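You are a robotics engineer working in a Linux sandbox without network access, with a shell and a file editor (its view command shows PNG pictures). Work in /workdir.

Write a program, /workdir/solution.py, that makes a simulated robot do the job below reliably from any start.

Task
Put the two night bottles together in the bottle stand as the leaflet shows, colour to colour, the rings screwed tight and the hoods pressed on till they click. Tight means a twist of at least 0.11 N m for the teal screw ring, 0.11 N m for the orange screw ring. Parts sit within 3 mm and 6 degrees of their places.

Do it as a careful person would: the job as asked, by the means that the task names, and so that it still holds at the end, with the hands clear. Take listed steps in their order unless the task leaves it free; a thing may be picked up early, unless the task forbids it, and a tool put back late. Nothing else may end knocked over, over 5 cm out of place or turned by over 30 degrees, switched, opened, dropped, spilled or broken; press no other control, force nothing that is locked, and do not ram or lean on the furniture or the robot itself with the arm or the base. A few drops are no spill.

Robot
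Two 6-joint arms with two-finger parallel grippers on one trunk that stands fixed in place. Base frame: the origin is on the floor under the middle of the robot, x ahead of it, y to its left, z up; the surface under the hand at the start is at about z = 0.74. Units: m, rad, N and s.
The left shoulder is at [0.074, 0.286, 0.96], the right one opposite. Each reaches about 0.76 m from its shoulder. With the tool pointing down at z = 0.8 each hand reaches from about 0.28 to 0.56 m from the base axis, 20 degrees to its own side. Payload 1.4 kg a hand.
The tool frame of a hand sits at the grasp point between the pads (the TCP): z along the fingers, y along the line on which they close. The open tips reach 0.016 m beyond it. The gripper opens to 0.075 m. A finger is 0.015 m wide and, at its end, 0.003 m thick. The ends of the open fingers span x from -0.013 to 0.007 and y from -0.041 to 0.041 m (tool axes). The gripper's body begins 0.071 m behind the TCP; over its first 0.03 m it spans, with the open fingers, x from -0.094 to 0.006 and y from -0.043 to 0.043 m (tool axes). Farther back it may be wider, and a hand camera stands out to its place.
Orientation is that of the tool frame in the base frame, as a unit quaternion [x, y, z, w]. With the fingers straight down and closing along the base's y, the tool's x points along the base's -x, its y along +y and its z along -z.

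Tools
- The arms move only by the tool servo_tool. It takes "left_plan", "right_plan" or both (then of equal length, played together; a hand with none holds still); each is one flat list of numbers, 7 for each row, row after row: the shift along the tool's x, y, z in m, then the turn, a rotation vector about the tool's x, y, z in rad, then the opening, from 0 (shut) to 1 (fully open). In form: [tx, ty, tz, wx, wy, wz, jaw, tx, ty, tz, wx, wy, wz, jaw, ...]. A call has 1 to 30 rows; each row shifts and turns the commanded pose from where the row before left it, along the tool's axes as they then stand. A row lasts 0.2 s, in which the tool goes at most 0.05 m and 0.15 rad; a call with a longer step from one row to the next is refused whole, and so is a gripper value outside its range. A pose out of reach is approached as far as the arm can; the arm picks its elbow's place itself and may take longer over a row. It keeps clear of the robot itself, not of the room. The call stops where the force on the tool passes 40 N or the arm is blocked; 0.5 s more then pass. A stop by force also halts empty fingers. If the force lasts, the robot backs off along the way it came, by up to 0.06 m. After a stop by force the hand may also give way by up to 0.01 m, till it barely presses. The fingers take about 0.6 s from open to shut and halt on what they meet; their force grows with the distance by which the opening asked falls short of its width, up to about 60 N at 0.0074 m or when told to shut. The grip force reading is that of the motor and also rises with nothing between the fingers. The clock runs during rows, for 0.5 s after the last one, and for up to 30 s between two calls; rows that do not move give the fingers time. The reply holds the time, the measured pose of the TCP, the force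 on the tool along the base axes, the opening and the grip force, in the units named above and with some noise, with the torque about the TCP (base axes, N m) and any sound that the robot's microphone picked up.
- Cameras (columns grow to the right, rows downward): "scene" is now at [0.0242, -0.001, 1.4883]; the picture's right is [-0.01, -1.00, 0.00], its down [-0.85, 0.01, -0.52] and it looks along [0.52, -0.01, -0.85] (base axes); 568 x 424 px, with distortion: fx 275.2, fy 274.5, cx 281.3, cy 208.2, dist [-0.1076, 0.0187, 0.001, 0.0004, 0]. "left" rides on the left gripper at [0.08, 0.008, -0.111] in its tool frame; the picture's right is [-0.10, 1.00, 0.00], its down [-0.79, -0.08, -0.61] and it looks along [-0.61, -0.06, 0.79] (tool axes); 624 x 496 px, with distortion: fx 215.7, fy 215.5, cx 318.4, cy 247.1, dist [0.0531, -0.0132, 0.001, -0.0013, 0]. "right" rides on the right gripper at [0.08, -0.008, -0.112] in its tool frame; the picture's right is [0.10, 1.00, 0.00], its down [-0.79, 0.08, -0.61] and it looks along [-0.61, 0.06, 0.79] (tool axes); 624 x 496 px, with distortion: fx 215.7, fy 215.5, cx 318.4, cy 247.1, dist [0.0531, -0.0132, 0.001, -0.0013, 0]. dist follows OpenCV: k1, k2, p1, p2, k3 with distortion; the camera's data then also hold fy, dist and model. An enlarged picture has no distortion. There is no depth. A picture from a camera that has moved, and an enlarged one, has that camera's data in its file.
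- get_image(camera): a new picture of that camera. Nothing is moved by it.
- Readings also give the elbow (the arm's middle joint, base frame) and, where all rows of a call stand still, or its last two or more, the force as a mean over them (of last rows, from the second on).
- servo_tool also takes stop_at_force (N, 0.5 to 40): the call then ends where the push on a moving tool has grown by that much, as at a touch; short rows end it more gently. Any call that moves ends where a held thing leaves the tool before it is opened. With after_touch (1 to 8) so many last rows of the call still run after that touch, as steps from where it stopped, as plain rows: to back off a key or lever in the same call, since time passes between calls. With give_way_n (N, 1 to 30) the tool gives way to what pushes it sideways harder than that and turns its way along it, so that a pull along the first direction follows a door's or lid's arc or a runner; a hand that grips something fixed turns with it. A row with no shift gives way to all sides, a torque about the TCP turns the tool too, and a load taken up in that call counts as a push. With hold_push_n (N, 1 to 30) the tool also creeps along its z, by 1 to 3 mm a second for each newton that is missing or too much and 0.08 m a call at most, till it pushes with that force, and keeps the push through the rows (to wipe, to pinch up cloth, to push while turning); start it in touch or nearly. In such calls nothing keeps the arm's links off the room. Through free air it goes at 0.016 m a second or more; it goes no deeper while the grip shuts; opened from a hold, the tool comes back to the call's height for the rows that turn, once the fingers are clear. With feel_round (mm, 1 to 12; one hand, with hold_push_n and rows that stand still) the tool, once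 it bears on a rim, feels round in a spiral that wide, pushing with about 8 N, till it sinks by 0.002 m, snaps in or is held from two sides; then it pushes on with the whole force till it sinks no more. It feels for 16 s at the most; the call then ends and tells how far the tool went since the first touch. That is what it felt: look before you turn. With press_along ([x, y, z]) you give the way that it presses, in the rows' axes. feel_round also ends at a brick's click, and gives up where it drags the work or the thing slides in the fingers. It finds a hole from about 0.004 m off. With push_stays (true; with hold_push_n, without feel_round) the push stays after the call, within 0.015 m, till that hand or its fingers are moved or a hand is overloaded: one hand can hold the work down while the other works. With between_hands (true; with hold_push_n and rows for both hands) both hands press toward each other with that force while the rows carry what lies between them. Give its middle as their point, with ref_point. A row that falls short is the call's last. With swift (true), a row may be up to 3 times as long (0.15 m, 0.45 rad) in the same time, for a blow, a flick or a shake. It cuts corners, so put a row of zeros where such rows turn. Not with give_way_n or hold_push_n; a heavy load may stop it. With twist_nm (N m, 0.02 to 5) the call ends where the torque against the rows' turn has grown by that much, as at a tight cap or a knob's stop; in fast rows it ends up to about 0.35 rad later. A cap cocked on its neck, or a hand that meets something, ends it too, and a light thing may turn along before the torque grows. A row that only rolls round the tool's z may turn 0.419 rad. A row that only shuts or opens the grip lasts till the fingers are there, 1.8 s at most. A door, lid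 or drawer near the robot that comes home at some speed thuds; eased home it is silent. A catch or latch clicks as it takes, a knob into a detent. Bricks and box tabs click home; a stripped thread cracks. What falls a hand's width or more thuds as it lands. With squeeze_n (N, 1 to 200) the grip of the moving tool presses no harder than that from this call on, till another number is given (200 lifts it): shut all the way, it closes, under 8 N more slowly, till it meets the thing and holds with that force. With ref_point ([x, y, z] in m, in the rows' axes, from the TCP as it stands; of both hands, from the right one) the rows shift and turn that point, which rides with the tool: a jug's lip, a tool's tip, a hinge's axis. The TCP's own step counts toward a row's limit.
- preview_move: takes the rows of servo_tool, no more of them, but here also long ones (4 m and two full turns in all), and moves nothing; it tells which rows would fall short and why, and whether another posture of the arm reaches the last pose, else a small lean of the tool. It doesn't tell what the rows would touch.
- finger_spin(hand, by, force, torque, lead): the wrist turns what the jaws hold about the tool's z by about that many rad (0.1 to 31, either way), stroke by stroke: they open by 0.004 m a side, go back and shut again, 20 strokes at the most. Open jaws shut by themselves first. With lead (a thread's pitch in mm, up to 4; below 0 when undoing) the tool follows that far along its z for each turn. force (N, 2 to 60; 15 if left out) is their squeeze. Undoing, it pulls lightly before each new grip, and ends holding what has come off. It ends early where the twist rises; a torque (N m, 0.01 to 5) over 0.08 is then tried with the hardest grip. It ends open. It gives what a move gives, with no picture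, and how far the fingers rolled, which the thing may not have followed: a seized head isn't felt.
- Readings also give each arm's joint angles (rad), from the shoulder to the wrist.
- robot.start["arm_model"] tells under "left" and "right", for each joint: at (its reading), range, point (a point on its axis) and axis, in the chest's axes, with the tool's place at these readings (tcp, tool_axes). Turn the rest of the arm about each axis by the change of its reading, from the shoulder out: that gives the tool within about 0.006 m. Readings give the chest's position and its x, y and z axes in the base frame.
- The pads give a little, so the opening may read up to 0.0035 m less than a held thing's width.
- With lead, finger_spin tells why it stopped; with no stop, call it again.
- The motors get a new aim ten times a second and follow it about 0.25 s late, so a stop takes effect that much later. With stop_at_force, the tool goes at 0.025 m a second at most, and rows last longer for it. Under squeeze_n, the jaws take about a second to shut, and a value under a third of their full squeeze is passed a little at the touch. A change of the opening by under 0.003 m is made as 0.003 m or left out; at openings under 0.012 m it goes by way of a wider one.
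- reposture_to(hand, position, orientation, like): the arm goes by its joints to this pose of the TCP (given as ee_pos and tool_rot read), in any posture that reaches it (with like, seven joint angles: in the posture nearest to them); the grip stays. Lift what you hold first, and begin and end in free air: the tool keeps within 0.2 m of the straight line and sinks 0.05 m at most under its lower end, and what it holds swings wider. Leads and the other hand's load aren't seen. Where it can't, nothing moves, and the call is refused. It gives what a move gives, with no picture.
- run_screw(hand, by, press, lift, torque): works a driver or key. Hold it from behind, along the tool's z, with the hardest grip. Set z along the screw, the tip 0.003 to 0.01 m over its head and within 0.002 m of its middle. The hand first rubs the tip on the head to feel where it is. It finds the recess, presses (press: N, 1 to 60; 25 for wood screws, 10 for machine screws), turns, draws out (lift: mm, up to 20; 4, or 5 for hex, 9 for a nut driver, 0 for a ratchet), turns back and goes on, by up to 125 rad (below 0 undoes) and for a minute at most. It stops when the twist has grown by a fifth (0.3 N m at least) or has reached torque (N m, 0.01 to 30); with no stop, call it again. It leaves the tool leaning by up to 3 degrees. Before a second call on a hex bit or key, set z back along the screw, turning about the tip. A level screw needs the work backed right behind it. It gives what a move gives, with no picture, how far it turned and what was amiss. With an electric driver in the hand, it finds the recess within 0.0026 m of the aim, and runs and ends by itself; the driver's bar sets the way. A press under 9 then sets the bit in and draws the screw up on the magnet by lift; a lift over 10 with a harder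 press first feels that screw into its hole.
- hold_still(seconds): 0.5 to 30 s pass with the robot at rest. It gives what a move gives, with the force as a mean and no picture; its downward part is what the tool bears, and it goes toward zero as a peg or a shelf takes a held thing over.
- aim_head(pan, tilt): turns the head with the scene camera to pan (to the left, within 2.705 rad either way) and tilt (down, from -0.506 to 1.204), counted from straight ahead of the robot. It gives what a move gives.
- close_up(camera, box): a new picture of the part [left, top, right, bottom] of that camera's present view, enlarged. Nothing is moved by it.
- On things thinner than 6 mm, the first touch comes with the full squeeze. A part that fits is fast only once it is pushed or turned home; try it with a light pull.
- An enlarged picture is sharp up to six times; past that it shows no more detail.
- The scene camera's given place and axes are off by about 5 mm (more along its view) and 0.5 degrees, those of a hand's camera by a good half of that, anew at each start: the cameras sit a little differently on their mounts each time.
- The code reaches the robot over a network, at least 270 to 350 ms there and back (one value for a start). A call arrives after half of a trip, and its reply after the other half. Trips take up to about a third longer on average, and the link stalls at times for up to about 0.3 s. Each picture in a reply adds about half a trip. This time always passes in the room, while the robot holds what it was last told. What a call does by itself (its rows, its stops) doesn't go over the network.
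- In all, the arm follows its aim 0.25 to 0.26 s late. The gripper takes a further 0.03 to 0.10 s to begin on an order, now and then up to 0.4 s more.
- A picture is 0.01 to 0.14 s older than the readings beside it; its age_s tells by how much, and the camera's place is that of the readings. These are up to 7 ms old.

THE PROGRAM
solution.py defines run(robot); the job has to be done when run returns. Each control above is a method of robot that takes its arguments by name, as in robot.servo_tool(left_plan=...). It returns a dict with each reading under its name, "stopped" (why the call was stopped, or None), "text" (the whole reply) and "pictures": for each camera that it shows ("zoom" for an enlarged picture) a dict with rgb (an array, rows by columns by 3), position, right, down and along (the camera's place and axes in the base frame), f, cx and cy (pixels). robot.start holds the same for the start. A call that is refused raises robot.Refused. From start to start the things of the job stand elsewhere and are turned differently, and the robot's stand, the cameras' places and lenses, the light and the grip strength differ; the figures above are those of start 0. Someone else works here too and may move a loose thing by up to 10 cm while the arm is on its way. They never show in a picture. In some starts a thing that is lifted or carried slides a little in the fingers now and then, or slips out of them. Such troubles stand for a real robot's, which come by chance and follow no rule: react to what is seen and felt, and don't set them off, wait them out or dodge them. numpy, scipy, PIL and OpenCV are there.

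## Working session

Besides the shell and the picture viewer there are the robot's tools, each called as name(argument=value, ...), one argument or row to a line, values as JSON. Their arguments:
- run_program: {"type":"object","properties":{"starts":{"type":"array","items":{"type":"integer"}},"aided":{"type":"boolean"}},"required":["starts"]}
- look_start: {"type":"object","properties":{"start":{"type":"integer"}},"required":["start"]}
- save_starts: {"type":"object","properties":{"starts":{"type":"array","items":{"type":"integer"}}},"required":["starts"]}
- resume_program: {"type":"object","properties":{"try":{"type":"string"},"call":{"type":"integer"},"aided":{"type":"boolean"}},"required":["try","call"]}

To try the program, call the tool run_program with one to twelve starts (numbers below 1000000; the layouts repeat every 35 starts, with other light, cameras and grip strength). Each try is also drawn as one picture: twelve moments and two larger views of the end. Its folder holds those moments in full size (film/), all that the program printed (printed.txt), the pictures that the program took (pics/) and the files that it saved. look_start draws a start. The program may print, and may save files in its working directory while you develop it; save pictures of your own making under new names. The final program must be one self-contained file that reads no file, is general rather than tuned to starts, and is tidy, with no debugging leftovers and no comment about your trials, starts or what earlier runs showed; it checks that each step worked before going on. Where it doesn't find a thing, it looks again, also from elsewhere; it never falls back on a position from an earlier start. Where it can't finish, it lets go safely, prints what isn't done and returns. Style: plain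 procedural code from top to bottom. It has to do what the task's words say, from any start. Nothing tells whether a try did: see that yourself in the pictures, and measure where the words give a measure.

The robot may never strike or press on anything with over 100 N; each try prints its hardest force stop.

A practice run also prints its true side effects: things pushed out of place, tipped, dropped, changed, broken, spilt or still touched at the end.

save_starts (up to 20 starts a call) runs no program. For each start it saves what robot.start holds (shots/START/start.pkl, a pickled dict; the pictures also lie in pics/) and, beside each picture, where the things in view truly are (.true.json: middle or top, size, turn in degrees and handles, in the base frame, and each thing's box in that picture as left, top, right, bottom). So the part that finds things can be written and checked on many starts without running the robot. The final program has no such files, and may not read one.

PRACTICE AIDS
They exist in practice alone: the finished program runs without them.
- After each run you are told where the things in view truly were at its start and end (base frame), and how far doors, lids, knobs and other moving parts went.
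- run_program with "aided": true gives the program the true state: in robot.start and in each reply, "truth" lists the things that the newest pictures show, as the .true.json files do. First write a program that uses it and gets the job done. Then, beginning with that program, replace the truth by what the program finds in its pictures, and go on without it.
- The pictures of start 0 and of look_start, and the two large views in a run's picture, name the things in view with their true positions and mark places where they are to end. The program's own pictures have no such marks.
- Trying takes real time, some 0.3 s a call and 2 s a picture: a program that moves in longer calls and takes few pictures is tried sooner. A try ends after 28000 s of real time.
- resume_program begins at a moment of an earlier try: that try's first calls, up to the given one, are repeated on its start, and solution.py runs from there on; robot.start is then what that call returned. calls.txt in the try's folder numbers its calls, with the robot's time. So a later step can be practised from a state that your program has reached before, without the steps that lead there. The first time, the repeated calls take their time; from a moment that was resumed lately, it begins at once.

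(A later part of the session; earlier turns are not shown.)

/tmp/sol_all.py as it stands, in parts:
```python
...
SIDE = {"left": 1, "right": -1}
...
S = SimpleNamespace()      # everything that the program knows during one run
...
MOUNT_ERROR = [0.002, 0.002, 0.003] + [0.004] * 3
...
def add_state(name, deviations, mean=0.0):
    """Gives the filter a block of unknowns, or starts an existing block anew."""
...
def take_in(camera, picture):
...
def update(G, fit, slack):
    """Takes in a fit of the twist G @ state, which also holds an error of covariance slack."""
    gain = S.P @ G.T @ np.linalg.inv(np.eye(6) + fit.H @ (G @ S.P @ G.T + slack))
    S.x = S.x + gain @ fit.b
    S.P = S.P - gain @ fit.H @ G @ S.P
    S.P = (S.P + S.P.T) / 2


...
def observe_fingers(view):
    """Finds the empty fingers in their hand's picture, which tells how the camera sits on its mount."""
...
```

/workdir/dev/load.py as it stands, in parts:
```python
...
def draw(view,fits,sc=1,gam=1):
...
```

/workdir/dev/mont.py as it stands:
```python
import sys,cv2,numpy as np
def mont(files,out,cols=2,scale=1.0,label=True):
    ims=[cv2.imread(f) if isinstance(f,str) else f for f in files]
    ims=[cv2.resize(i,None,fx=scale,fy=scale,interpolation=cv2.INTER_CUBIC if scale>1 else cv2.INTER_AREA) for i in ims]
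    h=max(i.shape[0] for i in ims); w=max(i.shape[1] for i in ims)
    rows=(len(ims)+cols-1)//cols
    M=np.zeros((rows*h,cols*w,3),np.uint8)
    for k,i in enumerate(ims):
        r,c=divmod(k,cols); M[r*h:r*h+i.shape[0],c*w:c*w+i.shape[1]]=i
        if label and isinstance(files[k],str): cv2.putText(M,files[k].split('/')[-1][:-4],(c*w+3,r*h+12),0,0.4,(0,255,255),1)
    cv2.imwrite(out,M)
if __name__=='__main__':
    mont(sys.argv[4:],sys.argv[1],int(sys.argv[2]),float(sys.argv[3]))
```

```bash
cd /workdir; cat src/g_steps.py
```

```text
# ---------------------------------------------------------------- keeping track of the parts

def missing():
    return [name for name, part in S.parts.items() if not part.known and part.kind != "sleeve"]


def forget(name):
    """Notes that the place of a part is no longer known, nor that of its twin on the same plate."""
    kind = S.parts[name].kind
    for lost in [f"{colour} {kind}" for colour in COLOURS] if kind in PLATES else [name]:
        S.parts[lost].known, S.parts[lost].parent = False, None


def check_table(view):
    """Takes in the parts on the table and the stand, and forgets those that should show plainly but don't."""
    distances = {name: np.linalg.norm(middle_of(name) - view.p) for name, part in S.parts.items()
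                 if located(name) and part.parent not in SIDE}
    for name, fit in observe(view, sorted(distances, key=distances.get)).items():
        part = S.parts[name]
        plain = fit.share > 0.55 and view.f[0] / distances[name] > 500
        if plain and fit.quality < 0.25 and part.parent is None and (view.camera == "scene" or part.doubts < 2):
            part.doubts += 1
            forget(name)


def survey():
    """Finds the parts with the head's camera, and any that it doesn't show with the hands' cameras."""
    for hand in SIDE:
        park(hand)
    S.leaflet = find_leaflet(whole_view("scene"))
    tiles = [enlarged_view("scene", np.array([0.47, y, TABLE]), 0.27) for y in (0.33, 0, -0.33)]
    for tile in tiles:
        check_table(tile)
    search(tiles)
    for name in S.parts:
        if located(name) and S.parts[name].parent is None and frame(name)[1][2, 2] < 0.95:
            check_table(enlarged_view("scene", middle_of(name), 0.07))
    for hand, side in SIDE.items():
        for x, y, azimuth in ((0.33, 0.42, -0.5), (0.4, 0.2, -0.3), (0.4, 0.0, -0.7), (0.3, 0.1, -1.3)):
            if missing() and held_by(hand) is None:
                travel(hand, np.array([x, y * side, 0.97]), tool_axes(azimuth * side, 0.1))
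                search([whole_view(hand)])
        park(hand)
    S.surveyed = True


def look_round(hand):
    """Checks with the hand's camera that the things on the table are still where they were."""
    before = missing()
    check_table(whole_view(hand))
    lost = [name for name in missing() if name not in before]
    require(not lost, "no longer in the same place: " + ", ".join(lost))


def watch(hand, name):
    """Takes the idle hand to where its camera sees the work on a part across the view of the working hand."""
    eye, work = OTHER[hand], middle_of(name) * [1, 1, 0] + UP * (TABLE + 0.1)
    own = unit(work - aim(S.whole[hand]).p)
    busy = np.vstack([arm_balls(hand, S.arms[hand].joints), placed(moving_points(hand)[::9], *frame(hand)[:2])])
    marks = work + np.array([(x, y, z) for x in (-1, 1) for y in (-1, 1) for z in (-3, -1.5, 0, 1)]) * 0.02
    others = [(SHAPES[part.kind], *frame(other)[:2]) for other, part in S.parts.items()
              if located(other) and np.linalg.norm((middle_of(other) - work)[:2]) > 0.04]
    stations = []
    for bearing, distance in product(SIDE[hand] * np.radians(np.arange(20, 161, 10)), (0.26, 0.33, 0.42)):
        p = work + [-distance * np.cos(bearing), -distance * np.sin(bearing), 0.1]
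        for askance, lean in product((0, 0.6 * SIDE[eye], -0.6 * SIDE[eye]), (0.6, 0.3)):
            R = tool_axes(bearing + askance, lean)
            body = np.vstack([arm_balls(eye, solve_arm(eye, p, R)[0]), placed(gripper_points(OPEN)[::9], p, R)])
            if reach_margin(eye, p, R) > 0.15 and np.linalg.norm(body[:, None] - busy, axis=-1).min() > 0.17 \
                    and free_distance(body[6:]).min() > 0.025:
                camera = p + R @ S.arms[eye].mount[0]
                hidden = np.any([hidden_by(shape, (marks - at) @ axes, (camera - at) @ axes)
                                 for shape, at, axes in others], axis=0)
                across = np.linalg.norm(np.cross(own, unit(work - camera)))
                stations.append((across - distance - hidden.mean() - 0.2 * abs(askance), p, R))
                break
    if stations:
        S.arms[eye].jaw = 1.0
        travel(eye, *max(stations, key=lambda station: station[0])[1:])
        look_round(eye)
        S.arms[eye].watching = True


def close_views(hand, name):
    """Enlarged pictures of a part, from the other hand if it watches, and from the working hand."""
    middle, views = middle_of(name), []
    if S.arms[OTHER[hand]].watching:
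        half = (middle[2] - TABLE) / 2
        views.append(enlarged_view(OTHER[hand], middle - UP * (half - 0.02), half + 0.025))
    radius = max(0.055, SHAPES[S.parts[name].kind].height * 0.75)
    return [*views, enlarged_view(hand, middle - UP * 0.01, radius)]


def freedoms(name, shift, swing):
    """The ways in which a part can move, as changes of its state. In the jaws it moves along the pads only."""
    part, foot = S.parts[name], S.x[S.block[name]][:3]
    if part.parent in SIDE:
        return np.vstack([np.eye(5)[[0, 2]] * shift, np.r_[np.cross([0, 1, 0], foot - [0, 0, 0.01]), 0, 1] * swing])
    a, b = part.R[:, :2].T * GRIPS[part.kind][0]
    return np.vstack([np.eye(3, 5) * shift, np.r_[b, 1, 0] * swing, np.r_[-a, 0, 1] * swing])


def refit(name, views, moves):
    """Fits a part that may have made these moves, from several first guesses. True if it shows in the views."""
    block, before, trials = S.block[name], (S.x, S.P), []
    for spread, offset, handicap in [(0.2, 0, 0), (1, 0, 0.03), *((0.6, move, 0.07) for move in np.r_[moves, -moves])]:
        S.x, S.P = before[0].copy(), before[1].copy()
        S.x[block] += 2 * offset
        S.P[block, block] += spread ** 2 * moves.T @ moves
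        for view in views:
            observe(view, [name])
        fits = [fit for fit in (fit_part(view, name) for view in views) if fit]
        score = np.mean([fit.quality - 0.01 * fit.surprise for fit in fits] or [0]) - handicap
        trials.append((score, any(fit.good for fit in fits), S.x, S.P))
        if len(trials) > 1 and max(trial[0] for trial in trials) > 0.68:
            break
    _, seen, *best = max(trials, key=lambda trial: trial[0])
    S.x, S.P = best if seen else before
    return seen


def look_closely(hand, name, shift, swing, support=()):
    """Fits the support, and a part that may have shifted and swung, in enlarged pictures. True if the part shows."""
    views = close_views(hand, name)
    fits = [fit for view in views for fit in observe(view, support).values()]
    if fits and not any(fit.good for fit in fits):
        forget(support[0])
        raise Setback("the stand is not where it was")
    return refit(name, views, freedoms(name, shift, swing))


def look_for(hand, name, shift, swing, support=()):
    """Looks closely at a part that is not held, and gives it up for lost if it does not show."""
    if not look_closely(hand, name, shift, swing, support):
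        forget(name)
        raise Setback(f"the {name} is not where it should be")


# ---------------------------------------------------------------- picking and placing

def go_over(hand, p, R, least):
    """Parks the other hand, takes this one to hover over the pose, and looks round."""
    park(OTHER[hand])
    travel(hand, p + UP * hover_rise(hand, p, R, least), R)
    look_round(hand)


def close_on(hand, name, grip):
    """Shuts the jaws, and checks by their opening that they have the part."""
    _, width, squeeze, _ = GRIPS[grip]
    set_jaws(hand, 0, rest=6, squeeze_n=squeeze)
    spare = S.reply[hand + "_opening"] - width
    require(-width * (0.28 if grip in SOFT else 0.12) < spare < (0.007 if grip == "ring" else 0.0025),
            f"the jaws did not close on the {name} as they should")


def take_hold(hand, name, grip):
    """Notes that a part now rides with the hand, square between the pads."""
    (p, R, _), (foot, axes, _) = frame(hand), frame(name)
    across, axis = np.array([0.0, 1, 0]), unit(axes[:, 2] @ R * [1, 0, 1])
    put_part(name, hand, (foot - p) @ R * [1, 0, 1], [0.001, 0.0003, 0.001, 0.008, 0.02],
             np.stack([np.cross(across, axis), across, axis], -1))
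    S.parts[name].grip = grip


def pick(name, plan):
    hand, below = plan.hand, S.parts[name].parent
    offset, hold = (table[plan.index] for table in grip_table(plan.grip))
    way = way_in(frame(name)[1] @ hold)

    def goal(short=0.0):
        foot, axes, _ = frame(name)
        return foot + axes @ offset + way * short, axes @ hold

    S.arms[hand].jaw = plan.opening / OPEN
    loosen(name, [0.003, 0.003, 0, 0, 0])
    go_over(hand, *goal(0.045), 0.005)
    require(approach(hand, lambda: goal(0.045), UP, 0, 0.015), f"the fingers meet something over the {name}")
    look_for(hand, name, 0.003, 0.08)
    require(approach(hand, goal, way, 0.022, 0.015), f"the fingers meet something at the {name}")
    look_for(hand, name, 0.002, 0.03)
    approach(hand, goal, way, 0.008, 0.007)
    line_up(hand, goal, way, 0, 0.0013)
    close_on(hand, name, plan.grip)
    take_hold(hand, name, plan.grip)
    rise(hand, hover_rise(hand, *frame(hand)[:2], seat_of(name).depth + 0.01 if below else 0.04))


def carrying_pose(hand, name, foot, axes, spin):
    """The tool pose that has the held part at foot, axes, with the jaws turned by spin about its axis."""
    (p, R, _), (own_foot, own_axes, _) = frame(hand), frame(name)
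    across = R[:, 1] @ own_axes
    M = axes @ rot(UP * (spin - np.arctan2(-across[0], across[1]))) @ own_axes.T
    return foot + M @ (p - own_foot), M @ R


def plan_carry(hand, name, place):
    """The best way to hold a part at a place in the present grip: its cost, and the tool's goal as a function."""
    p, R = map(np.array, zip(*(carrying_pose(hand, name, *place.pose(), spin) for spin in AZIMUTHS)))
    cost = rate(hand, p, R, jaw_widths(S.parts[name].grip)[1], place.depth + 0.015, place.support)
    return SimpleNamespace(cost=cost.min() + place.cost, place=place,
                           goal=lambda: carrying_pose(hand, name, *place.pose(), AZIMUTHS[cost.argmin()]))


def misfit(name):
    """How far a part is off its seat: aside, upwards, and in tilt."""
    foot, axes, _ = frame(name)
    miss = foot + (axes[:, 2] - UP) * GRIPS[S.parts[name].kind][0] - seat_of(name).pose()[0]
    return np.array([np.linalg.norm(miss[:2]), miss[2], np.arccos(min(1, axes[2, 2]))])


def lose_hold(name):
    """Notes that a part has left the hand. If it was over its seat, that is where it is looked for first."""
    base = seat_of(name).base
    over_seat = located(base) and misfit(name)[0] < 0.02
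    forget(name)
    if over_seat:
        put_part(name, base, UP * SEATS[S.parts[name].kind][1], [0.0005] * 3 + [0.005] * 2)


def let_go(hand, name):
    """Opens the jaws and lifts the hand clear."""
    unload(hand)
    set_jaws(hand, jaw_widths(S.parts[name].grip)[1] + 0.004, rest=4)
    lose_hold(name)
    rise(hand, 0.05, way_in(frame(hand)[1]))


def put_down(name, places=None):
    """Puts a held part down on a free spot of the table, so that it can be picked up in another grip."""
    hand = S.parts[name].parent
    carry = cheapest(plan_carry(hand, name, place) for place in places or stopovers(name))
    require(carry is not None, f"there is no room to put the {name} down")
    go_over(hand, *carry.goal(), 0.035)
    look_closely(hand, name, 0.003, 0.08)
    approach(hand, carry.goal, UP, 0.012, 0.012)
    approach(hand, carry.goal, UP, 0.001, 0.004)
    let_go(hand, name)


def bring(hand, name, carry):
    """Carries the held part over its seat and lowers it into it."""
    goal, place = carry.goal, carry.place
    go_over(hand, *goal(), place.depth + 0.015)
    watch(hand, name)
    require(look_closely(hand, name, 0.003, 0.08, place.support), f"the {name} does not show in the {hand} hand")
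    if place.depth > place.close + 0.02:
        line_up(hand, goal, UP, place.depth + 0.004, 0.003)
    for _ in range(3):
        require(approach(hand, goal, UP, place.close + 0.013, 0.012), f"the {name} meets something on its way down")
        look_closely(hand, name, 0.002, 0.05, place.support)
        line_up(hand, goal, UP, place.close + 0.002, 0.001)
        approach(hand, goal, UP, 0, 0.005, steer=0)
        look_closely(hand, name, 0.002, 0.07, place.support)
        if np.all(misfit(name) < [0.005, 0.0045, 0.2 if S.parts[name].kind == "teat" else 0.09]):
            return
        rise(hand, max(0.01, place.close + 0.022 - misfit(name)[1]))
    raise Setback(f"the {name} does not go down into its place")


def press_home(hand):
    """Presses the held hood down, harder and harder, till it clicks."""
    set_jaws(hand, 0, squeeze_n=45)
    for _ in range(10):
        if S.clicks or upward_force(hand) > 32:
            break
        bear_down(hand, 5)


def seat(name, carry):
    """Puts a held part in its place on the stand, and looks whether it sits right."""
    part, place = S.parts[name], carry.place
    hand, socket, spot = part.parent, place.support[0], UP * SEATS[part.kind][1]
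    loosen(socket, [0.001, 0.001, 0, 0, 0])
    S.clicks = 0
    bring(hand, name, carry)
    if part.kind == "hood":
        press_home(hand)
    let_go(hand, name)
    loosen(socket, [0.0007, 0.0007, 0, 0, 0])
    look_for(hand, name, 0.002, 0.09, place.support)
    require(np.all(misfit(name) < [0.003, 0.0025, 0.08]), f"the {name} sits askew")
    require(part.kind != "hood" or S.clicks, f"the {name} did not click")
    part.seated, part.fast = True, part.kind != "ring"
    if part.kind == "teat":
        put_part(name, place.base, spot + S.x[S.block[name]][:3] * [1, 1, 0], [0.0007, 0.0007, 0.0003, 0.005, 0.005])
    else:
        put_part(name, place.base, spot, [0.0003, 0.0003, 0.0002 if part.fast else 0.001, 0.002, 0.002])


def fit_in(name):
    """Takes a part from wherever it is to its place on the stand, or to where it can be gripped better."""
    part, stops = S.parts[name], None
    require(part.known, f"the {name} is not to be seen")
    if part.parent not in SIDE:
        plan, stops = plan_pick(name)
        pick(name, plan)
    elif part.attempts % 3 == 0:
        stops = stopovers(name)
    carry = plan_carry(part.parent, name, seat_of(name))
    if stops or np.isinf(carry.cost):
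        put_down(name, stops)
    else:
        seat(name, carry)


# ---------------------------------------------------------------- screwing

def plan_strokes(name):
    """The hand, the lean and the range of azimuths that turn a ring best."""
    p, R = grip_table("ring's flange")
    p, leans, plans = p + seat_of(name).pose()[0] - UP * 0.002, GRIPS["ring's flange"][3], []
    for hand in SIDE:
        cost = rate(hand, p, R, OPEN, 0.05, [name, *stack_of(name)]) + 12 * (leans[:, None] - 0.2) ** 2
        for lean, start, count in product(range(len(leans)), range(len(AZIMUTHS)), range(5, 19)):
            worst = cost[lean, (start - np.arange(count + 1)) % len(AZIMUTHS)].max()
            plans.append(SimpleNamespace(cost=worst + 18 / (count - 2), hand=hand, lean=lean, start=AZIMUTHS[start],
                                         sweep=AZIMUTHS[count]))
    best = cheapest(plans)
    require(best is not None, f"the {name} can't be reached for turning")
    return best


def press(hand, force):
    """Presses straight down with this force."""
    bear_down(hand, force - max(upward_force(hand), 0))
    play(hand, [], rest=6, hold_push_n=force, press_along=(-UP @ S.arms[hand].command[1]).tolist())


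def screw_on(name):
    """Screws a ring down in strokes. The push keeps the bottle from turning along, and limits the twist."""
    plan, support = plan_strokes(name), stack_of(name)
    hand, (offset, hold) = plan.hand, (table[plan.lean, 0] for table in grip_table("ring's flange"))

    def goal(turned=0.0):
        spin = rot(UP * (plan.start - turned))
        return frame(name)[0] + spin @ offset, spin @ hold

    def turned_so_far():
        across = frame(hand)[1][:, 1]
        return (plan.start - np.arctan2(-across[0], across[1]) + 1) % (2 * np.pi) - 1

    def swing(last, force, **options):
        """Takes the tool round the ring's axis, from where it is."""
        angles = np.linspace(turned_so_far(), last, int(abs(last - turned_so_far()) / 0.095) + 2)
        poses = [braced(hand, *reading_for(hand, *goal(angle)), force) for angle in angles]
        p = S.arms[hand].command[0]
        if force:
            options.update(turn=0.1, hold_push_n=force, press_along=(-UP @ poses[0][1]).tolist())
        return play(hand, [(p + spot - poses[0][0], axes) for spot, axes in poses[1:]], **options)

    def measure_height():
        loosen(name, [0, 0, 0.001, 0, 0])
        loosen(support[0], [0.0007, 0.0007, 0, 0, 0])
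        require(look_closely(hand, name, 0.0005, 0.01, support), f"the {name} does not show on its bottle")
        return S.x[S.block[name]][2]

    S.arms[hand].jaw = 1.0
    go_over(hand, *goal(), 0.05)
    watch(hand, name)
    approach(hand, goal, UP, 0.012, 0.013)
    for _ in range(int(14 / plan.sweep) + 3):
        measure_height()
        line_up(hand, goal, UP, 0, 0.002)
        close_on(hand, name, "ring's flange")
        press(hand, 16)
        reply = swing(plan.sweep - 0.35, 16, rest=0, twist_nm=0.15)
        S.x[S.block[name]][2] -= THREAD_PITCH * turned_so_far() / (2 * np.pi)
        twist = 0.0
        if "torque" in (reply["stopped"] or ""):
            press(hand, 16)
            twist = swing(turned_so_far() + 0.35, 16, rest=0)[hand + "_ft_torque"][2]
        unload(hand)
        set_jaws(hand, OPEN, rest=3)
        rise(hand, 0.008)
        if twist > 0.17 and measure_height() < TIGHT_HEIGHT + 0.0012:
            S.parts[name].fast = True
            return rise(hand, 0.045)
        check_move(hand, swing(0, 0, rest=4))
    raise Setback(f"the {name} does not get tight")


# ---------------------------------------------------------------- the job

def back_off():
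    """Opens a hand that holds no part, and lifts both hands clear of the table."""
    for hand, arm in S.arms.items():
        if arm.jaw == 0:
            unload(hand)
            play(hand, [], rest=6)
            if held_by(hand) and not gripping(hand):
                lose_hold(held_by(hand))
            if not held_by(hand):
                set_jaws(hand, S.reply[hand + "_opening"] + 0.014, rest=3)
        p, R, _ = frame(hand)
        crowded = free_distance(placed(moving_points(hand), p, R)).min() < 0.012
        nudge(hand, UP * hover_rise(hand, p, R, 0.04 * crowded), step=0.012)


def attempt(step, *arguments):
    """Takes a step. After a setback it says what happened, and gets the hands clear for a new look at the table."""
    try:
        step(*arguments)
    except (Setback, S.robot.Refused) as setback:
        print(setback)
        S.surveyed = False
        back_off()


def get_ready():
    call("aim_head", pan=0.0, tilt=1.02)
    for hand in SIDE:
        park(hand)
        picture = S.robot.close_up(camera=hand, box=[230, 170, 430, 330])["pictures"]["zoom"]
        observe_fingers(take_in(hand, picture))


def share_out(a, b):
    """Tubes and teats have no colour: gives each bottle the one that is easier to bring to it."""
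    picks = [rate_picks(name, frame(name)[:2], [S.parts[name].kind]) for name in (a, b)]
    plans = [plan_move(name, source, seat_of(name)) for name in (a, b) for source in picks]
    costs = [plan.cost if plan else 20 for plan in plans]
    if costs[1] + costs[2] < costs[0] + costs[3]:
        S.block[a], S.block[b], S.parts[a].R, S.parts[b].R = S.block[b], S.block[a], S.parts[b].R, S.parts[a].R


def still_to_do():
    """The parts that are not yet fitted, in the leaflet's order."""
    return [f"{colour} {kind}" for kind in SEATS for colour in COLOURS if not S.parts[f"{colour} {kind}"].fast]


def next_step():
    """Works on one part of the kind whose turn it is: the one that is begun, else the one tried less often."""
    kind = S.parts[still_to_do()[0]].kind
    names = [name for name in still_to_do() if S.parts[name].kind == kind]
    name = min(names, key=lambda name: (S.parts[name].parent is None, S.parts[name].attempts))
    S.parts[name].attempts += 1
    if missing() or not S.surveyed:
        survey()
    require(plate_pose("socket") is not None, "the stand is not to be seen")
    if kind in ("tube", "teat") and len(names) == 2 and all(located(n) and not S.parts[n].parent for n in names):
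        share_out(*names)
    if S.parts[name].seated:
        screw_on(name)
    else:
        fit_in(name)


def run(robot):
    cv2.setNumThreads(1)
    S.robot, S.surveyed = robot, False
    start_filter(robot.start)
    attempt(get_ready)
    while still_to_do() and max(S.parts[name].attempts for name in still_to_do()) < MOST_ATTEMPTS:
        attempt(next_step)
    for hand in [*SIDE] * 2:
        if held_by(hand):
            attempt(put_down, held_by(hand))
        attempt(park, hand)
    print("Not done: " + ", ".join(still_to_do()) if still_to_do() else "Both bottles are put together.")
```

```bash
cd /workdir; cat dev/devrun.py dev/load.py dev/ed.py dev/plan2.py dev/st1.py; cat dev/resume.json; ls dev
```

```text
"""development wrapper: the real program plus logging, overlays and checkpoints"""
import sys,traceback,builtins;sys.path.insert(0,'/workdir/dev')
import load
from load import *
G=load.__dict__
LOG=None
def log(*a):
    LOG.write(f'#{S.robot.n} '+' '.join(str(x) for x in a)+'\n');LOG.flush()
class Log:
    def __init__(s,robot,n=0): s.r=robot;s.start=robot.start;s.Refused=robot.Refused;s.n=n;s.truth=robot.start.get('truth');s.f=open('texts.txt','w')
    def __getattr__(s,name):
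        def f(**k):
            s.n+=1
            r=getattr(s.r,name)(**k)
            if r.get('truth'): s.truth=r['truth']
            s.f.write(f"#{s.n} {name} { {a:(b if not a.endswith('_plan') else (len(b)//7,np.round(np.reshape(b,(-1,7))[:,:6].sum(0),4).tolist(),b[-1])) for a,b in k.items()} }\n{r['text']}\n\n");s.f.flush()
            extra=[l for l in r['text'].split('\n') if l and not l.startswith(('left_','right_','time_s','chest','head','left joints','right joints'))]
            if extra and name not in('get_image','close_up'): log('  TEXT',' '.join(extra)[:260])
            return r
        return f
mm=lambda v:np.round(np.asarray(v)*1000,1).tolist()
def checkpoint(tag=''):
    d={k:v for k,v in S.__dict__.items() if k not in('robot','whole')}
    d['reply']={k:v for k,v in d['reply'].items() if k!='pictures'}
    d['whole']={c:SimpleNamespace(**{k:x for k,x in v.__dict__.items() if k not in('rgb','gx','gy','maps','free','off_plates')}) for c,v in S.whole.items()}
    pickle.dump(d,open(f'state_{S.robot.n}.pkl','wb'));log('CHECKPOINT',tag,'t',S.reply['time_s'],'cpu %.0f'%time.process_time())
def terr(n):
    if not S.robot.truth or not located(n): return ''
    c=middle_of(n);T=[t for t in S.robot.truth if t['name'].split()[-1]==S.parts[n].kind]
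    if not T: return ''
    t=min(T,key=lambda t:np.linalg.norm(c-t['centre']));return 'true %s t%d est-true %s'%(np.round(np.array(t['centre'])*1000).astype(int).tolist(),t['tilt'],mm(c-t['centre']))
def wrap(name,before=None,after=None):
    f=G[name]
    def g(*a,**k):
        if before: before(*a,**k)
        r=f(*a,**k)
        if after: after(r,*a,**k)
        return r
    G[name]=g
def st(h):
    r=S.reply;return 'F %s T %s o %s/%s'%(np.round(r.get(h+'_mean force',r[h+'_ft_force']),1).tolist(),r[h+'_ft_torque'],r[h+'_opening'],r[h+'_gripper_force'])
last={}
def obs_after(f,view,names):
    last['f']=f
    if not hasattr(view,'tag'): view.tag=S.robot.n if not any(v is view for v in last.get('views',[])) else S.robot.n-len(last['views'])+1+[v is view for v in last['views']].index(True);view.fits={}
    view.fits.update(f)
    if not last.get('quiet'): cv2.imwrite(f'o{view.tag:03d}.jpg',draw(view,view.fits))
def fs(views=None):
    F=[getattr(v,'fits',{}) for v in last['views']] if views is None else [last['f']]
    return ' | '.join(' '.join('%s:%.2f/%d%s'%(n[0]+n.split()[1][:3],f.quality,f.surprise,'' if f.good else '!') for n,f in fits.items()) for fits in F)
def state():
    d={k:v for k,v in S.__dict__.items() if k not in('robot','whole')}
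    d['reply']={k:v for k,v in d['reply'].items() if k!='pictures'}
    return d
def cal(n):
    if os.path.exists('/workdir/dev/CAL'):
        V=[{k:(x.astype(np.float16) if k=='rgb' else x) for k,x in v.__dict__.items() if k not in('gx','gy','fits')} for v in last['views']]
        pickle.dump((n,state(),V,S.robot.truth),open(f'cal_{S.robot.n:03d}.pkl','wb'))
def inst():
    wrap('observe',after=obs_after)
    wrap('close_views',after=lambda r,h,n:last.update(views=r,fits=[]))
    def looked(r,h,n,*a):
        for v in last['views']:
            f=fit_part(v,n)
            if f and hasattr(v,'fits'): v.fits[n]=f
            if hasattr(v,'fits'): cv2.imwrite(f'o{v.tag:03d}.jpg',draw(v,v.fits))
        log(' look',r,n,fs(),'x',mm(S.x[S.block[n]][:3]) if S.parts[n].parent else '',np.round(np.degrees(S.x[S.block[n]][3:]),1).tolist(),terr(n));cal(n)
    wrap('look_closely',after=looked)
    wrap('refit',before=lambda *a:last.update(quiet=1),after=lambda *a:last.update(quiet=0))
    wrap('watch',after=lambda r,h,n:log(' watch',S.arms[OTHER[h]].watching))
    wrap('press_home',after=lambda r,h:log('  pressed',mm(frame(h)[0]),st(h),S.clicks))
    wrap('check_table',after=lambda r,v:log(' check',v.camera,fs(1),'missing',missing() if len(missing())<12 else 'all'))
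    wrap('search',after=lambda r,v:log(' search',v[0].camera,'missing',missing()))
    wrap('accept',after=lambda r,n,*a:log('  found',n,mm(middle_of(n)),'tilt %d'%np.degrees(np.arccos(frame(n)[1][2,2])),terr(n)))
    wrap('observe_fingers',after=lambda f,v:log(' fingers',v.camera,f and round(f.quality,2)))
    wrap('next_step',before=lambda:checkpoint('next '+still_to_do()[0]))
    wrap('seat',before=lambda n,c:log('seat',n,'cost %.1f'%c.cost))
    wrap('put_down',before=lambda n,*a:log('put_down',n))
    wrap('pick',before=lambda n,p:log('pick',n,p.hand,p.grip,'lean',round(np.degrees(GRIPS[p.grip][3][p.index[0]])),'az',p.index[1]*10,'cost %.1f'%p.cost,'open',mm(p.opening)))
    wrap('plan_strokes',after=lambda r,n:log('strokes',n,r.hand,np.round(np.degrees([GRIPS['ring'][3][r.lean],r.start,r.sweep]))))
    wrap('travel',after=lambda r,h,p,R:log(' travel',h,mm(p),'miss',mm(p-frame(h)[0]),st(h)))
    wrap('approach',after=lambda r,h,goal,way,end,stride,**k:log('  appr',mm(end),r,'miss',mm(goal()[0]+way*end-frame(h)[0]),'rot %.1f'%np.degrees(np.linalg.norm(rotvec(goal()[1]@frame(h)[1].T))),st(h)))
    wrap('set_jaws',after=lambda r,h,w,**k:log('  jaws',mm(w),st(h)))
    wrap('press',after=lambda r,h,f:log('  press',mm(frame(h)[0]),st(h)))
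    wrap('unload',before=lambda h:log('  unload from',mm(frame(h)[0]),st(h)),after=lambda r,h:log('  unloaded',mm(frame(h)[0]),st(h)))
    wrap('bear_down',after=lambda r,h,f:log('  bear %.0f'%f,mm(frame(h)[0]),st(h)))
    wrap('rise',after=lambda r,h,*a:log('  rise',st(h)))
    def pr(*a): log('PRINT',*a);builtins.print(f'#{S.robot.n}',*a)
    G['print']=pr
def run(robot):
    global LOG
    LOG=open('log.txt','w');inst()
    s=os.getcwd().split('_start')[-1];cfg=json.load(open('/workdir/dev/resume.json')) if os.path.exists('/workdir/dev/resume.json') else {}
    try:
        if robot.start['time_s']>0.5:
            r,n=cfg[s];S.__dict__.update(pickle.load(open(f'/workdir/runs/{r}/state_{n}.pkl','rb')));S.robot=Log(robot,n)
            sv=S.surveyed;G['start_filter']=lambda r:None;G['get_ready']=lambda:setattr(S,'surveyed',sv);G['run'](S.robot)
        else:
            S.robot=Log(robot);G['run'](S.robot)
    except Exception:
        log(traceback.format_exc());builtins.print(traceback.format_exc()[-600:])
    log('END t',S.reply['time_s'],'cpu %.0f'%time.process_time())
import glob,pickle,json,sys,time,os
exec(compile(''.join(open(f).read() for f in sorted(glob.glob('/workdir/src/*.py'))),'/tmp/sol_all.py','exec'))
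open('/tmp/sol_all.py','w').write(''.join(open(f).read() for f in sorted(glob.glob('/workdir/src/*.py'))))
np.set_printoptions(precision=4,suppress=True,linewidth=170)
cv2.setNumThreads(1)
def truth_parts(T,sx=.056,sy=.006):
    out={};cnt={}
    for t in T:
        k=t['name'].split()[-1];c=np.array([*t['centre'][:2],.74])
        if k=='stand':
            a=np.radians(t['yaw']);u=np.array([np.cos(a),np.sin(a),0]);w=np.array([-u[1],u[0],0])
            out['orange socket']=c+u*sx+w*sy;out['teal socket']=c-u*sx+w*sy
        elif k in PROFILES and not t['tilt']:
            col=t['name'].split()[0]
            if col not in COLOURS: col=COLOURS[cnt.get(k,0)];cnt[k]=cnt.get(k,0)+1
            out[f'{col} {k}']=c
    return out
def draw(view,fits,sc=1,gam=1):
    im=cv2.resize((255*(view.rgb[...,::-1]/255)**gam).astype(np.uint8),None,fx=sc,fy=sc,interpolation=cv2.INTER_CUBIC)
    for n,f in fits.items():
        col=(0,255,0) if getattr(f,'good',True) else (0,0,255)
        for u in (f.uv+.5)*sc-.5:
            if np.all(abs(u)<5000): cv2.circle(im,(int(u[0]*16),int(u[1]*16)),9,col,-1,cv2.LINE_AA,4)
        u=f.uv.max(0)*sc;cv2.putText(im,'%.2f %d'%(f.quality,getattr(f,'surprise',0)),(int(np.clip(u[0]-30,0,im.shape[1]-70)),int(np.clip(u[1]+10,12,im.shape[0]-3))),0,.42,(0,255,255),1)
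    return im
def sub(f,a,b):
    f='/workdir/'+f;s=open(f).read();assert s.count(a)==1,(f,a,s.count(a));open(f,'w').write(s.replace(a,b))
def between(f,a,b,new):
    f='/workdir/'+f;s=open(f).read();i=s.index(a);j=s.index(b,i+1) if b else len(s);open(f,'w').write(s[:i]+new+s[j:])
from plan1 import *
def upto(s,target):
    setup(s)
    for k,(base,h,depth,_) in SEATS.items():
        for c in COLOURS:
            n=f'{c} {k}'
            if k==target.split()[1]: return
            put_part(n,f'{c} {base}',UP*h,[.001]*5);S.parts[n].seated=True
def show(n,top=4):
    k=S.parts[n].kind;start=frame(n)[:2]
    print(n,'at',np.round(start[0],3),'axis',np.round(start[1][:,2],2),'leaflet',S.leaflet and S.leaflet[0])
    print('   near:',[(m,np.round(middle_of(m)[:2],3).tolist()) for m in S.parts if m!=n and located(m) and S.parts[m].parent is None and np.linalg.norm((middle_of(m)-middle_of(n))[:2])<.13])
    for g in (k,*SPARE_GRIPS.get(k,())):
        rows=[]
        for hand in SIDE:
            p,R=grip_table(g);p,R=start[0]+p@start[1].T,start[1]@R;way=way_in(R)
            m=np.min([reach_margin(hand,p+sh,R) for sh in(-.004*UP,way*.04,UP*.045)],0)
            pts=gripper_points(jaw_widths(g)[1]);need=np.interp(pts[:,2],[-.06,.01],[.007,.002])
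            for i,j in np.argwhere((m>0.03)&(way[...,2]>.5)&(R[...,2,2]<.1)):
                c=placed(pts,p[i,j]+way[i,j]*np.array([0,.012,.03,.055])[:,None],R[i,j]);fd=free_distance(c,[n])-need;t=c[0,:,2]-TABLE-need
                rows.append((min(fd.min(),t.min()),'%s lean %d az %d slant %d m %.2f table %.1f %s obst %.1f %s'%(hand,round(np.degrees(GRIPS[g][3][i])),j*10,np.degrees(np.arccos(-R[i,j,2,2])),m[i,j],t.min()*1000,np.round(pts[t.argmin()]*1000),fd.min()*1000,np.round(pts[fd.min(0).argmin()]*1000))))
        for r in sorted(rows)[::-1][:top]: print('   ',g,r[1])
if __name__=='__main__':
  for s,n in ((7,'teal tube'),(26,'orange tube'),(11,'teal tube'),(19,'orange tube')):
    upto(s,n);print('--',s);show(n)
from plan2 import *
def restore(run,n):
    S.__dict__.update(pickle.load(open(f'/workdir/runs/{run}/state_{n}.pkl','rb')))
if __name__=='__main__':
    restore(sys.argv[1],sys.argv[2])
    for n in S.parts: print(n,S.parts[n].parent,S.parts[n].known,np.round(frame(n)[0],3) if located(n) else '',np.round(frame(n)[1][:,2],2) if located(n) else '')
    show(sys.argv[3])
{"2":["024_start2",511],"1":["024_start1",368]}
__pycache__
base.py
calib.pkl
calib1.py
calib2.py
col1.py
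det1.py
devrun.py
ed.py
exp2.py
exp3.py
fing0.py
fing1.py
fric0.py
fric1.py
grip1.py
harness.py
kin0.py
lay.py
leaf.py
load.py
mkstates.py
model1.py
model2.py
mont.py
ph1.py
pickerr.py
plan1.py
plan2.py
plan3.py
plot.py
refit1.py
resume.json
scr1.py
st1.py
stiff0.py
stiff1.py
stiff2.py
surv0.py
sv1.py
truth.py
views.pkl
vis0.py
worlds.pkl
```

```bash
cd /workdir/runs; for s in 027_start*; do echo $s $(grep fingers $s/log.txt | head -3 | tr '\n' ' ') ; done; ls 027_start3/pics | head -8; ls 027_start17/pics | head -8;  ls 027_start16/pics | head -8; cat ../dev/fing1.py | head -60
```

```text
027_start11 #3 fingers left 0.98 #5 fingers right 0.99
027_start12 #3 fingers left 1.0 #4 fingers right 0.97
027_start16 #3 fingers left 0.5 #5 fingers right 1.0
027_start17 #3 fingers left 0.95 #5 fingers right 0.61
027_start19 #3 fingers left 0.98 #5 fingers right 0.96
027_start22 #3 fingers left 1.0 #5 fingers right 1.0
027_start26 #2 fingers left 1.0 #4 fingers right 0.9
027_start3 #3 fingers left 0.92 #5 fingers right 0.62
027_start34 #3 fingers left 1.0 #5 fingers right 1.0
027_start5 #3 fingers left 1.0 #5 fingers right 0.97
027_start7 #3 fingers left 1.0 #5 fingers right 0.92
027_start9 #2 fingers left 1.0 #4 fingers right 0.99
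000_left.json
000_left.png
000_right.json
000_right.png
000_scene.json
000_scene.png
003_zoom.json
003_zoom.png
000_left.json
000_left.png
000_right.json
000_right.png
000_scene.json
000_scene.png
004_zoom.json
004_zoom.png
000_left.json
000_left.png
000_right.json
000_right.png
000_scene.json
000_scene.png
003_zoom.json
003_zoom.png
import sys;sys.path.insert(0,'/workdir/dev')
from load import *
from mont import mont
from scipy.optimize import least_squares
from scipy.sparse import lil_matrix
V=np.array([(-29.9,0.5,-12.2),(-11.6,0,8.4),(-4.6,0,15.8),(5.3,0,15.8),(6.2,2.6,16),(5.8,7.6,-10.5),(4,16,-31)],float)
views=[]
def add(key,h,pic,o,r):
    v=make_view(h,pic);p,R=read_pose(r,h)
    v.m=S.arms[h].mount;v.o=o;v.key=key;v.rgb=v.rgb.astype(np.uint8);v.gx=v.gx[:340 if 'dist' in pic else 500];v.gy=v.gy[:340 if 'dist' in pic else 500];views.append(v)
for s in (0,1,2,4,5,6):
    L=pickle.load(open(f'/workdir/runs/007_start{s}/log.pkl','rb'));start_filter(L[0][2])
    for n,k,r in L:
        note_reply(r)
        if n=='close_up' and k['camera'] in SIDE and S.reply[k['camera']+'_opening']>.01: add((s,k['camera']),k['camera'],r['pictures']['zoom'],S.reply[k['camera']+'_opening'],S.reply)
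nz=len(views)
for s in range(35):
    d=pickle.load(open(f'/workdir/shots/{s}/start.pkl','rb'));start_filter(d)
    for h in SIDE: add((s,h),h,d['pictures'][h],d[h+'_opening'],d)
keys=sorted({v.key for v in views});X={k:np.zeros(6) for k in keys}
seg=np.concatenate([np.full(n,i) for i,n in enumerate([14,3,5,2,10,10])]);par=np.concatenate([(np.arange(n)+.5)/n for n in [14,3,5,2,10,10]])
def pts(V,o):
    P=(V[seg]+(V[seg+1]-V[seg])*par[:,None])/1000+[0,o/2,0];T=unit(V[seg+1]-V[seg])
    return np.vstack([P,P*[1,-1,1]]),np.vstack([T,T*[1,-1,1]])
def setcam(v,x): v.p=v.m[0]+v.m[1]@x[:3];v.R=v.m[1]@rot(x[3:])
for it in range(7):
    obs=[]
    for i,v in enumerate(views):
        setcam(v,X[v.key]);P,T=pts(V,v.o)
        if it<2:
            M=about(v.p,v.R);sp=M@np.diag(np.square(MOUNT_ERROR))@M.T*(1 if it==0 else .3)
            f=fit_outline(v,lambda tw:(moved(tw,P,np.zeros(3)),T),np.zeros(3),sp)
            X[v.key]=X[v.key]-np.linalg.solve(M,f.twist);setcam(v,X[v.key])
        uv,nr,_=outline_in_picture(v,P,T);off,cl=nearest_edges(v,uv,nr,3 if i<nz and it<3 else 1.2)
        obs.append((uv+nr*off[:,None],nr,cl*in_picture(v,P)))
    def res(z):
        V_=z[:21].reshape(7,3);out=[]
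        for i,v in enumerate(views):
            j=21+6*keys.index(v.key);setcam(v,z[j:j+6]/1000);e,nr,cl=obs[i]
            r=((project(v,pts(V_,v.o)[0])-e)*nr).sum(1)*cl*(1 if i<nz else .7)
            out.append(r/np.sqrt(1+abs(r)/.4))
        out.append((z[21:].reshape(-1,6)/1000/MOUNT_ERROR).ravel()*1.5);out.append((V_-V).ravel()*2)
        return np.concatenate(out)
    n=2*len(seg);sp=lil_matrix((n*len(views)+6*len(keys)+21,21+6*len(keys)));sp[:,:21]=1
    for i,v in enumerate(views): j=21+6*keys.index(v.key);sp[i*n:i*n+n,j:j+6]=1
    for j in range(6*len(keys)): sp[n*len(views)+j,21+j]=1
    r=least_squares(res,np.r_[V.ravel(),np.concatenate([X[k] for k in keys])*1000],jac_sparsity=sp,max_nfev=12,diff_step=None,x_scale='jac')
    V=r.x[:21].reshape(7,3);X={k:r.x[21+6*j:27+6*j]/1000 for j,k in enumerate(keys)}
    A=np.array(list(X.values()))*1000;print(it,r.cost,np.round(V,1).tolist(),A.mean(0),A.std(0))
for h in SIDE: A=np.array([X[k] for k in keys if k[1]==h])*1000;print(h,A.mean(0),A.std(0))
ims=[]
for i in (0,3,4,13,22,28):
    v=views[i];setcam(v,X[v.key]);ims.append(draw(v,{0:SimpleNamespace(uv=project(v,pts(V,v.o)[0]),quality=0)},gam=.5))
mont(ims,'v/a.png',3)
```

```bash
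cd /workdir/runs; ls 027_start3/pics | head -40 | tr '\n' ' '; echo; head -30 027_start3/log.txt; ls 027_start17/pics | head -30 | tr '\n' ' '; cat 027_start3/calls.txt | head -8 | cut -c1-200; cat 027_start16/pics/003_zoom.json
```

```text
000_left.json 000_left.png 000_right.json 000_right.png 000_scene.json 000_scene.png 003_zoom.json 003_zoom.png 006_zoom.json 006_zoom.png 007_scene.json 007_scene.png 008_zoom.json 008_zoom.png 009_zoom.json 009_zoom.png 010_zoom.json 010_zoom.png 013_left.json 013_left.png 019_zoom.json 019_zoom.png 023_zoom.json 023_zoom.png 037_left.json 037_left.png 040_right.json 040_right.png 041_zoom.json 041_zoom.png 042_zoom.json 042_zoom.png 050_zoom.json 050_zoom.png 051_zoom.json 051_zoom.png 072_zoom.json 072_zoom.png 073_zoom.json 073_zoom.png 
#2  travel left [250.0, 500.0, 1000.0] miss [0.7, -0.9, -0.3] F [-2.6, -2.7, -2.2] T [0.07, 0.01, 0.02] o 0.0749/0.0
#3  fingers left 0.92
#4  travel right [250.0, -500.0, 1000.0] miss [-2.0, 1.3, 0.4] F [2.8, -2.7, 1.0] T [-0.08, -0.02, -0.06] o 0.0749/0.0
#5  fingers right 0.62
#5 CHECKPOINT next teal bottle t 7.8 cpu 1
#9  check scene  missing all
#9  check scene  missing all
#9  check scene  missing all
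#9   found teal socket [322.8, -79.6, 758.0] tilt 0 
#9   found orange socket [425.3, -35.3, 758.0] tilt 0 
#9   found orange hood [569.5, -176.0, 767.0] tilt 0 true [579, -183, 767] t0 est-true [-9.5, 7.0, 0.0]
#9   found teal hood [551.3, 339.1, 767.0] tilt 0 true [560, 341, 767] t0 est-true [-8.7, -1.9, -0.0]
#9   found teal ring [335.5, 88.3, 748.5] tilt 0 true [337, 84, 748] t0 est-true [-1.5, 4.3, 0.5]
#9   found orange ring [402.8, -197.6, 748.5] tilt 0 true [405, -205, 748] t0 est-true [-2.2, 7.4, 0.5]
#9   found teal tube [528.7, 227.9, 779.5] tilt 0 true [533, 225, 779] t0 est-true [-4.3, 2.9, 0.5]
#9   found orange tube [379.0, -238.8, 779.5] tilt 0 true [381, -246, 779] t0 est-true [-2.0, 7.2, 0.5]
#9   found teal teat [490.7, -266.5, 759.0] tilt 0 true [494, -274, 759] t0 est-true [-3.3, 7.5, -0.0]
#9   found teal bottle [505.9, 91.4, 790.0] tilt 0 true [509, 87, 790] t0 est-true [-3.1, 4.4, 0.0]
#9   found orange bottle [627.3, -261.3, 790.0] tilt 0 true [631, -269, 790] t0 est-true [-3.7, 7.7, -0.0]
#9   found teal sleeve [615.4, -76.9, 777.0] tilt 0 
#9   found orange sleeve [615.7, -10.0, 777.0] tilt 0 
#9   found orange teat [623.1, 103.8, 759.0] tilt 0 true [628, 99, 759] t0 est-true [-4.9, 4.8, -0.0]
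#9  search scene missing []
#9 pick teal bottle left bottle lean 10 az 330 cost 0.6 open 75.0
#10  travel left [505.5, 92.2, 874.9] miss [1.6, -1.0, -1.3] F [-8.0, 3.9, -1.0] T [0.04, 0.05, -0.03] o 0.0749/0.1
#11  check left tbot:0.92/3 ttub:0.72/1 osoc:0.82/0 otea:0.87/0 osle:0.72/1 tsoc:0.87/0 tsle:0.93/0 ohoo:0.58/4 orin:0.70/0 otub:0.84/0 ttea:0.89/0 missing []
#15   appr 0 True miss [0.4, -0.3, 1.6] rot 0.4 F [-5.4, 2.4, -0.2] T [0.03, 0.02, 0.05] o 0.0749/0.1
#16  look True teal bottle tbot:0.76/0 x  [0.0, 0.4] true [509, 87, 790] t0 est-true [-1.1, 3.7, 0.2]
#18   appr 22.0 True miss [-0.1, -0.0, -0.1] rot 0.3 F [-5.6, 2.3, 0.4] T [0.06, 0.01, 0.0] o 0.0749/0.0
#19  look True teal bottle tbot:0.77/0 x  [0.1, 0.6] true [509, 87, 790] t0 est-true [-1.1, 3.7, 0.2]
000_left.json 000_left.png 000_right.json 000_right.png 000_scene.json 000_scene.png 004_zoom.json 004_zoom.png 006_zoom.json 006_zoom.png 007_scene.json 007_scene.png 008_zoom.json 008_zoom.png 009_zoom.json 009_zoom.png 010_zoom.json 010_zoom.png 013_left.json 013_left.png 016_zoom.json 016_zoom.png 020_zoom.json 020_zoom.png 032_left.json 032_left.png 035_right.json 035_right.png 036_zoom.json 036_zoom.png 1 1.3 s aim_head
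2 3.5 s servo_tool
3 3.8 s close_up
4 7.8 s servo_tool
5 8.1 s close_up
6 8.6 s get_image
7 9.2 s close_up
8 9.7 s close_up
{"position": [0.1703, 0.507, 1.1132], "right": [0.0885, 0.996, 0.0055], "down": [0.7854, -0.0732, 0.6146], "along": [0.6126, -0.05, -0.7888], "f": 673.7, "cx": 276.2, "cy": 239.7, "age_s": 0.026}
```

View /workdir/runs/027_start16/pics/003_zoom.png

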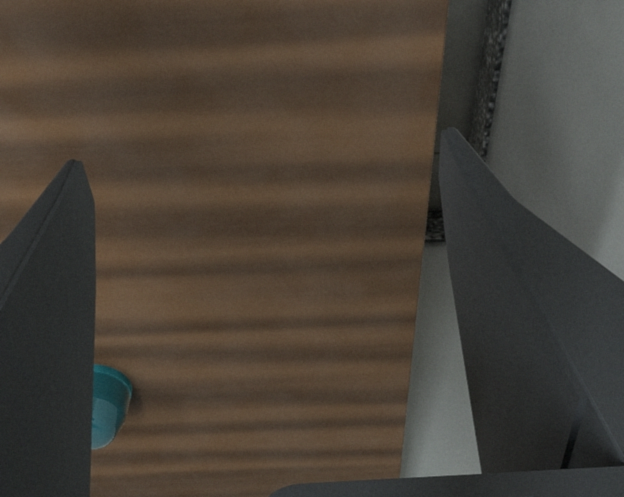

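```bash
cd /workdir; mkdir -p v; python3 dev/mont.py v/a.png 2 0.8 runs/027_start3/pics/006_zoom.png runs/027_start17/pics/006_zoom.png runs/027_start3/pics/000_right.png runs/027_start17/pics/000_right.png
```

```text
(no output)
```

View /workdir/v/a.png

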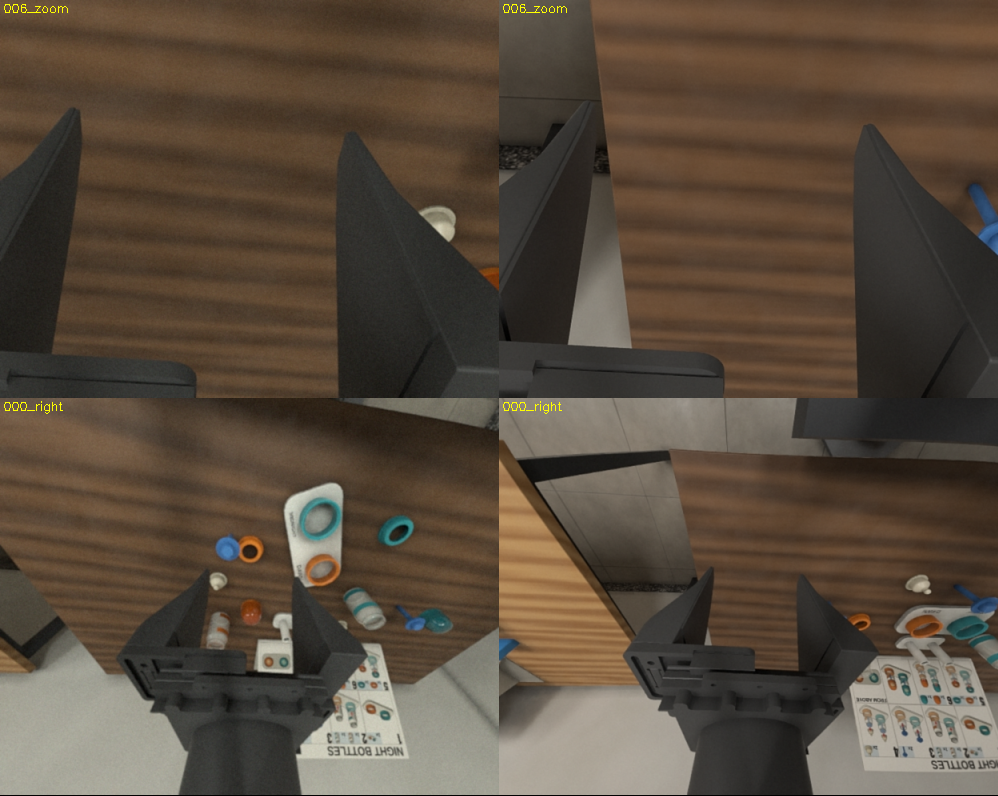

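```bash
cd /workdir/dev; cat > fing2.py <<'EOF'
from load import *
from mont import mont
from PIL import Image
def pic(f):
    d=json.load(open(f[:-3]+'json'));d['rgb']=np.array(Image.open(f).convert('RGB'));return d
def cases(pat):
    for run in sorted(glob.glob('/workdir/runs/'+pat)):
        sts=sorted(glob.glob(run+'/state_*.pkl'),key=lambda f:int(f.split('_')[-1][:-4]))
        zs=sorted(glob.glob(run+'/pics/00[1-6]_zoom.png'))[:2]
        if not sts or len(zs)<2: continue
        for h,z in zip(SIDE,zs): yield run,sts[0],h,z
def prep(st,h,z):
    S.__dict__.update(pickle.load(open(st,'rb')))
    add_state(h+' camera',MOUNT_ERROR);S.reply[h+'_opening']=0.0749
    return take_in(h,pic(z))
if __name__=='__main__':
  ims=[]
  for run,st,h,z in cases('027*'):
    v=prep(st,h,z);f=observe_fingers(v);print(run[-12:],h,round(f.quality,2),np.round(S.x[S.block[h+' camera']]*1000,1))
    if f.quality<.8: ims.append(draw(v,{0:f},gam=.5))
  mont(ims,'/workdir/v/a.png',2)
EOF
python3 fing2.py
```

```text
/027_start11 left 0.97 [-2.9 -2.1  3.   1.1  0.3  0.1]
/027_start11 right 0.99 [ 1.9 -0.8 -0.9 -0.   1.5 -0.8]
/027_start12 left 1.0 [ 0.3  0.4 -2.7 -2.   1.4 -0.9]
/027_start12 right 0.97 [ 1.1  0.4  3.3 -0.5  0.5 -0.9]
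/027_start16 left 0.51 [ 1.8  1.6 -1.1 -0.6  2.  -1.1]
/027_start16 right 1.0 [-1.6 -1.1  1.6  1.1 -0.6 -0.8]
/027_start17 left 0.95 [ 2.6 -0.5 -2.2 -2.   1.9 -1.4]
/027_start17 right 0.61 [-1.2  2.6 -0.8 -0.7 -1.7  1.8]
/027_start22 left 1.0 [-1.8 -1.3 -2.8  0.2  0.1  3.6]
/027_start22 right 1.0 [-0.7 -1.8  1.3  1.4  1.4 -0.5]
/027_start26 left 1.0 [ 0.8  1.9 -0.4 -1.1  0.3  1.2]
/027_start26 right 0.9 [ 3.3 -0.2  3.8  0.6  2.7  0.8]
s/027_start3 left 0.92 [-0.8  0.7 -7.   1.5  0.8 -0.5]
s/027_start3 right 0.62 [ 3.   0.5 -1.7 -0.6  0.8  0.6]
s/027_start5 left 1.0 [ 2.  -0.8 -4.6  2.1  1.8 -3. ]
s/027_start5 right 0.97 [-2.9 -2.3 -2.6  2.  -1.8  2.2]
s/027_start9 left 1.0 [ 0.9 -0.4 -3.1  0.3  0.6 -4.2]
s/027_start9 right 0.99 [ 2.1  0.7 -1.8  0.2  0.8  1.5]
```

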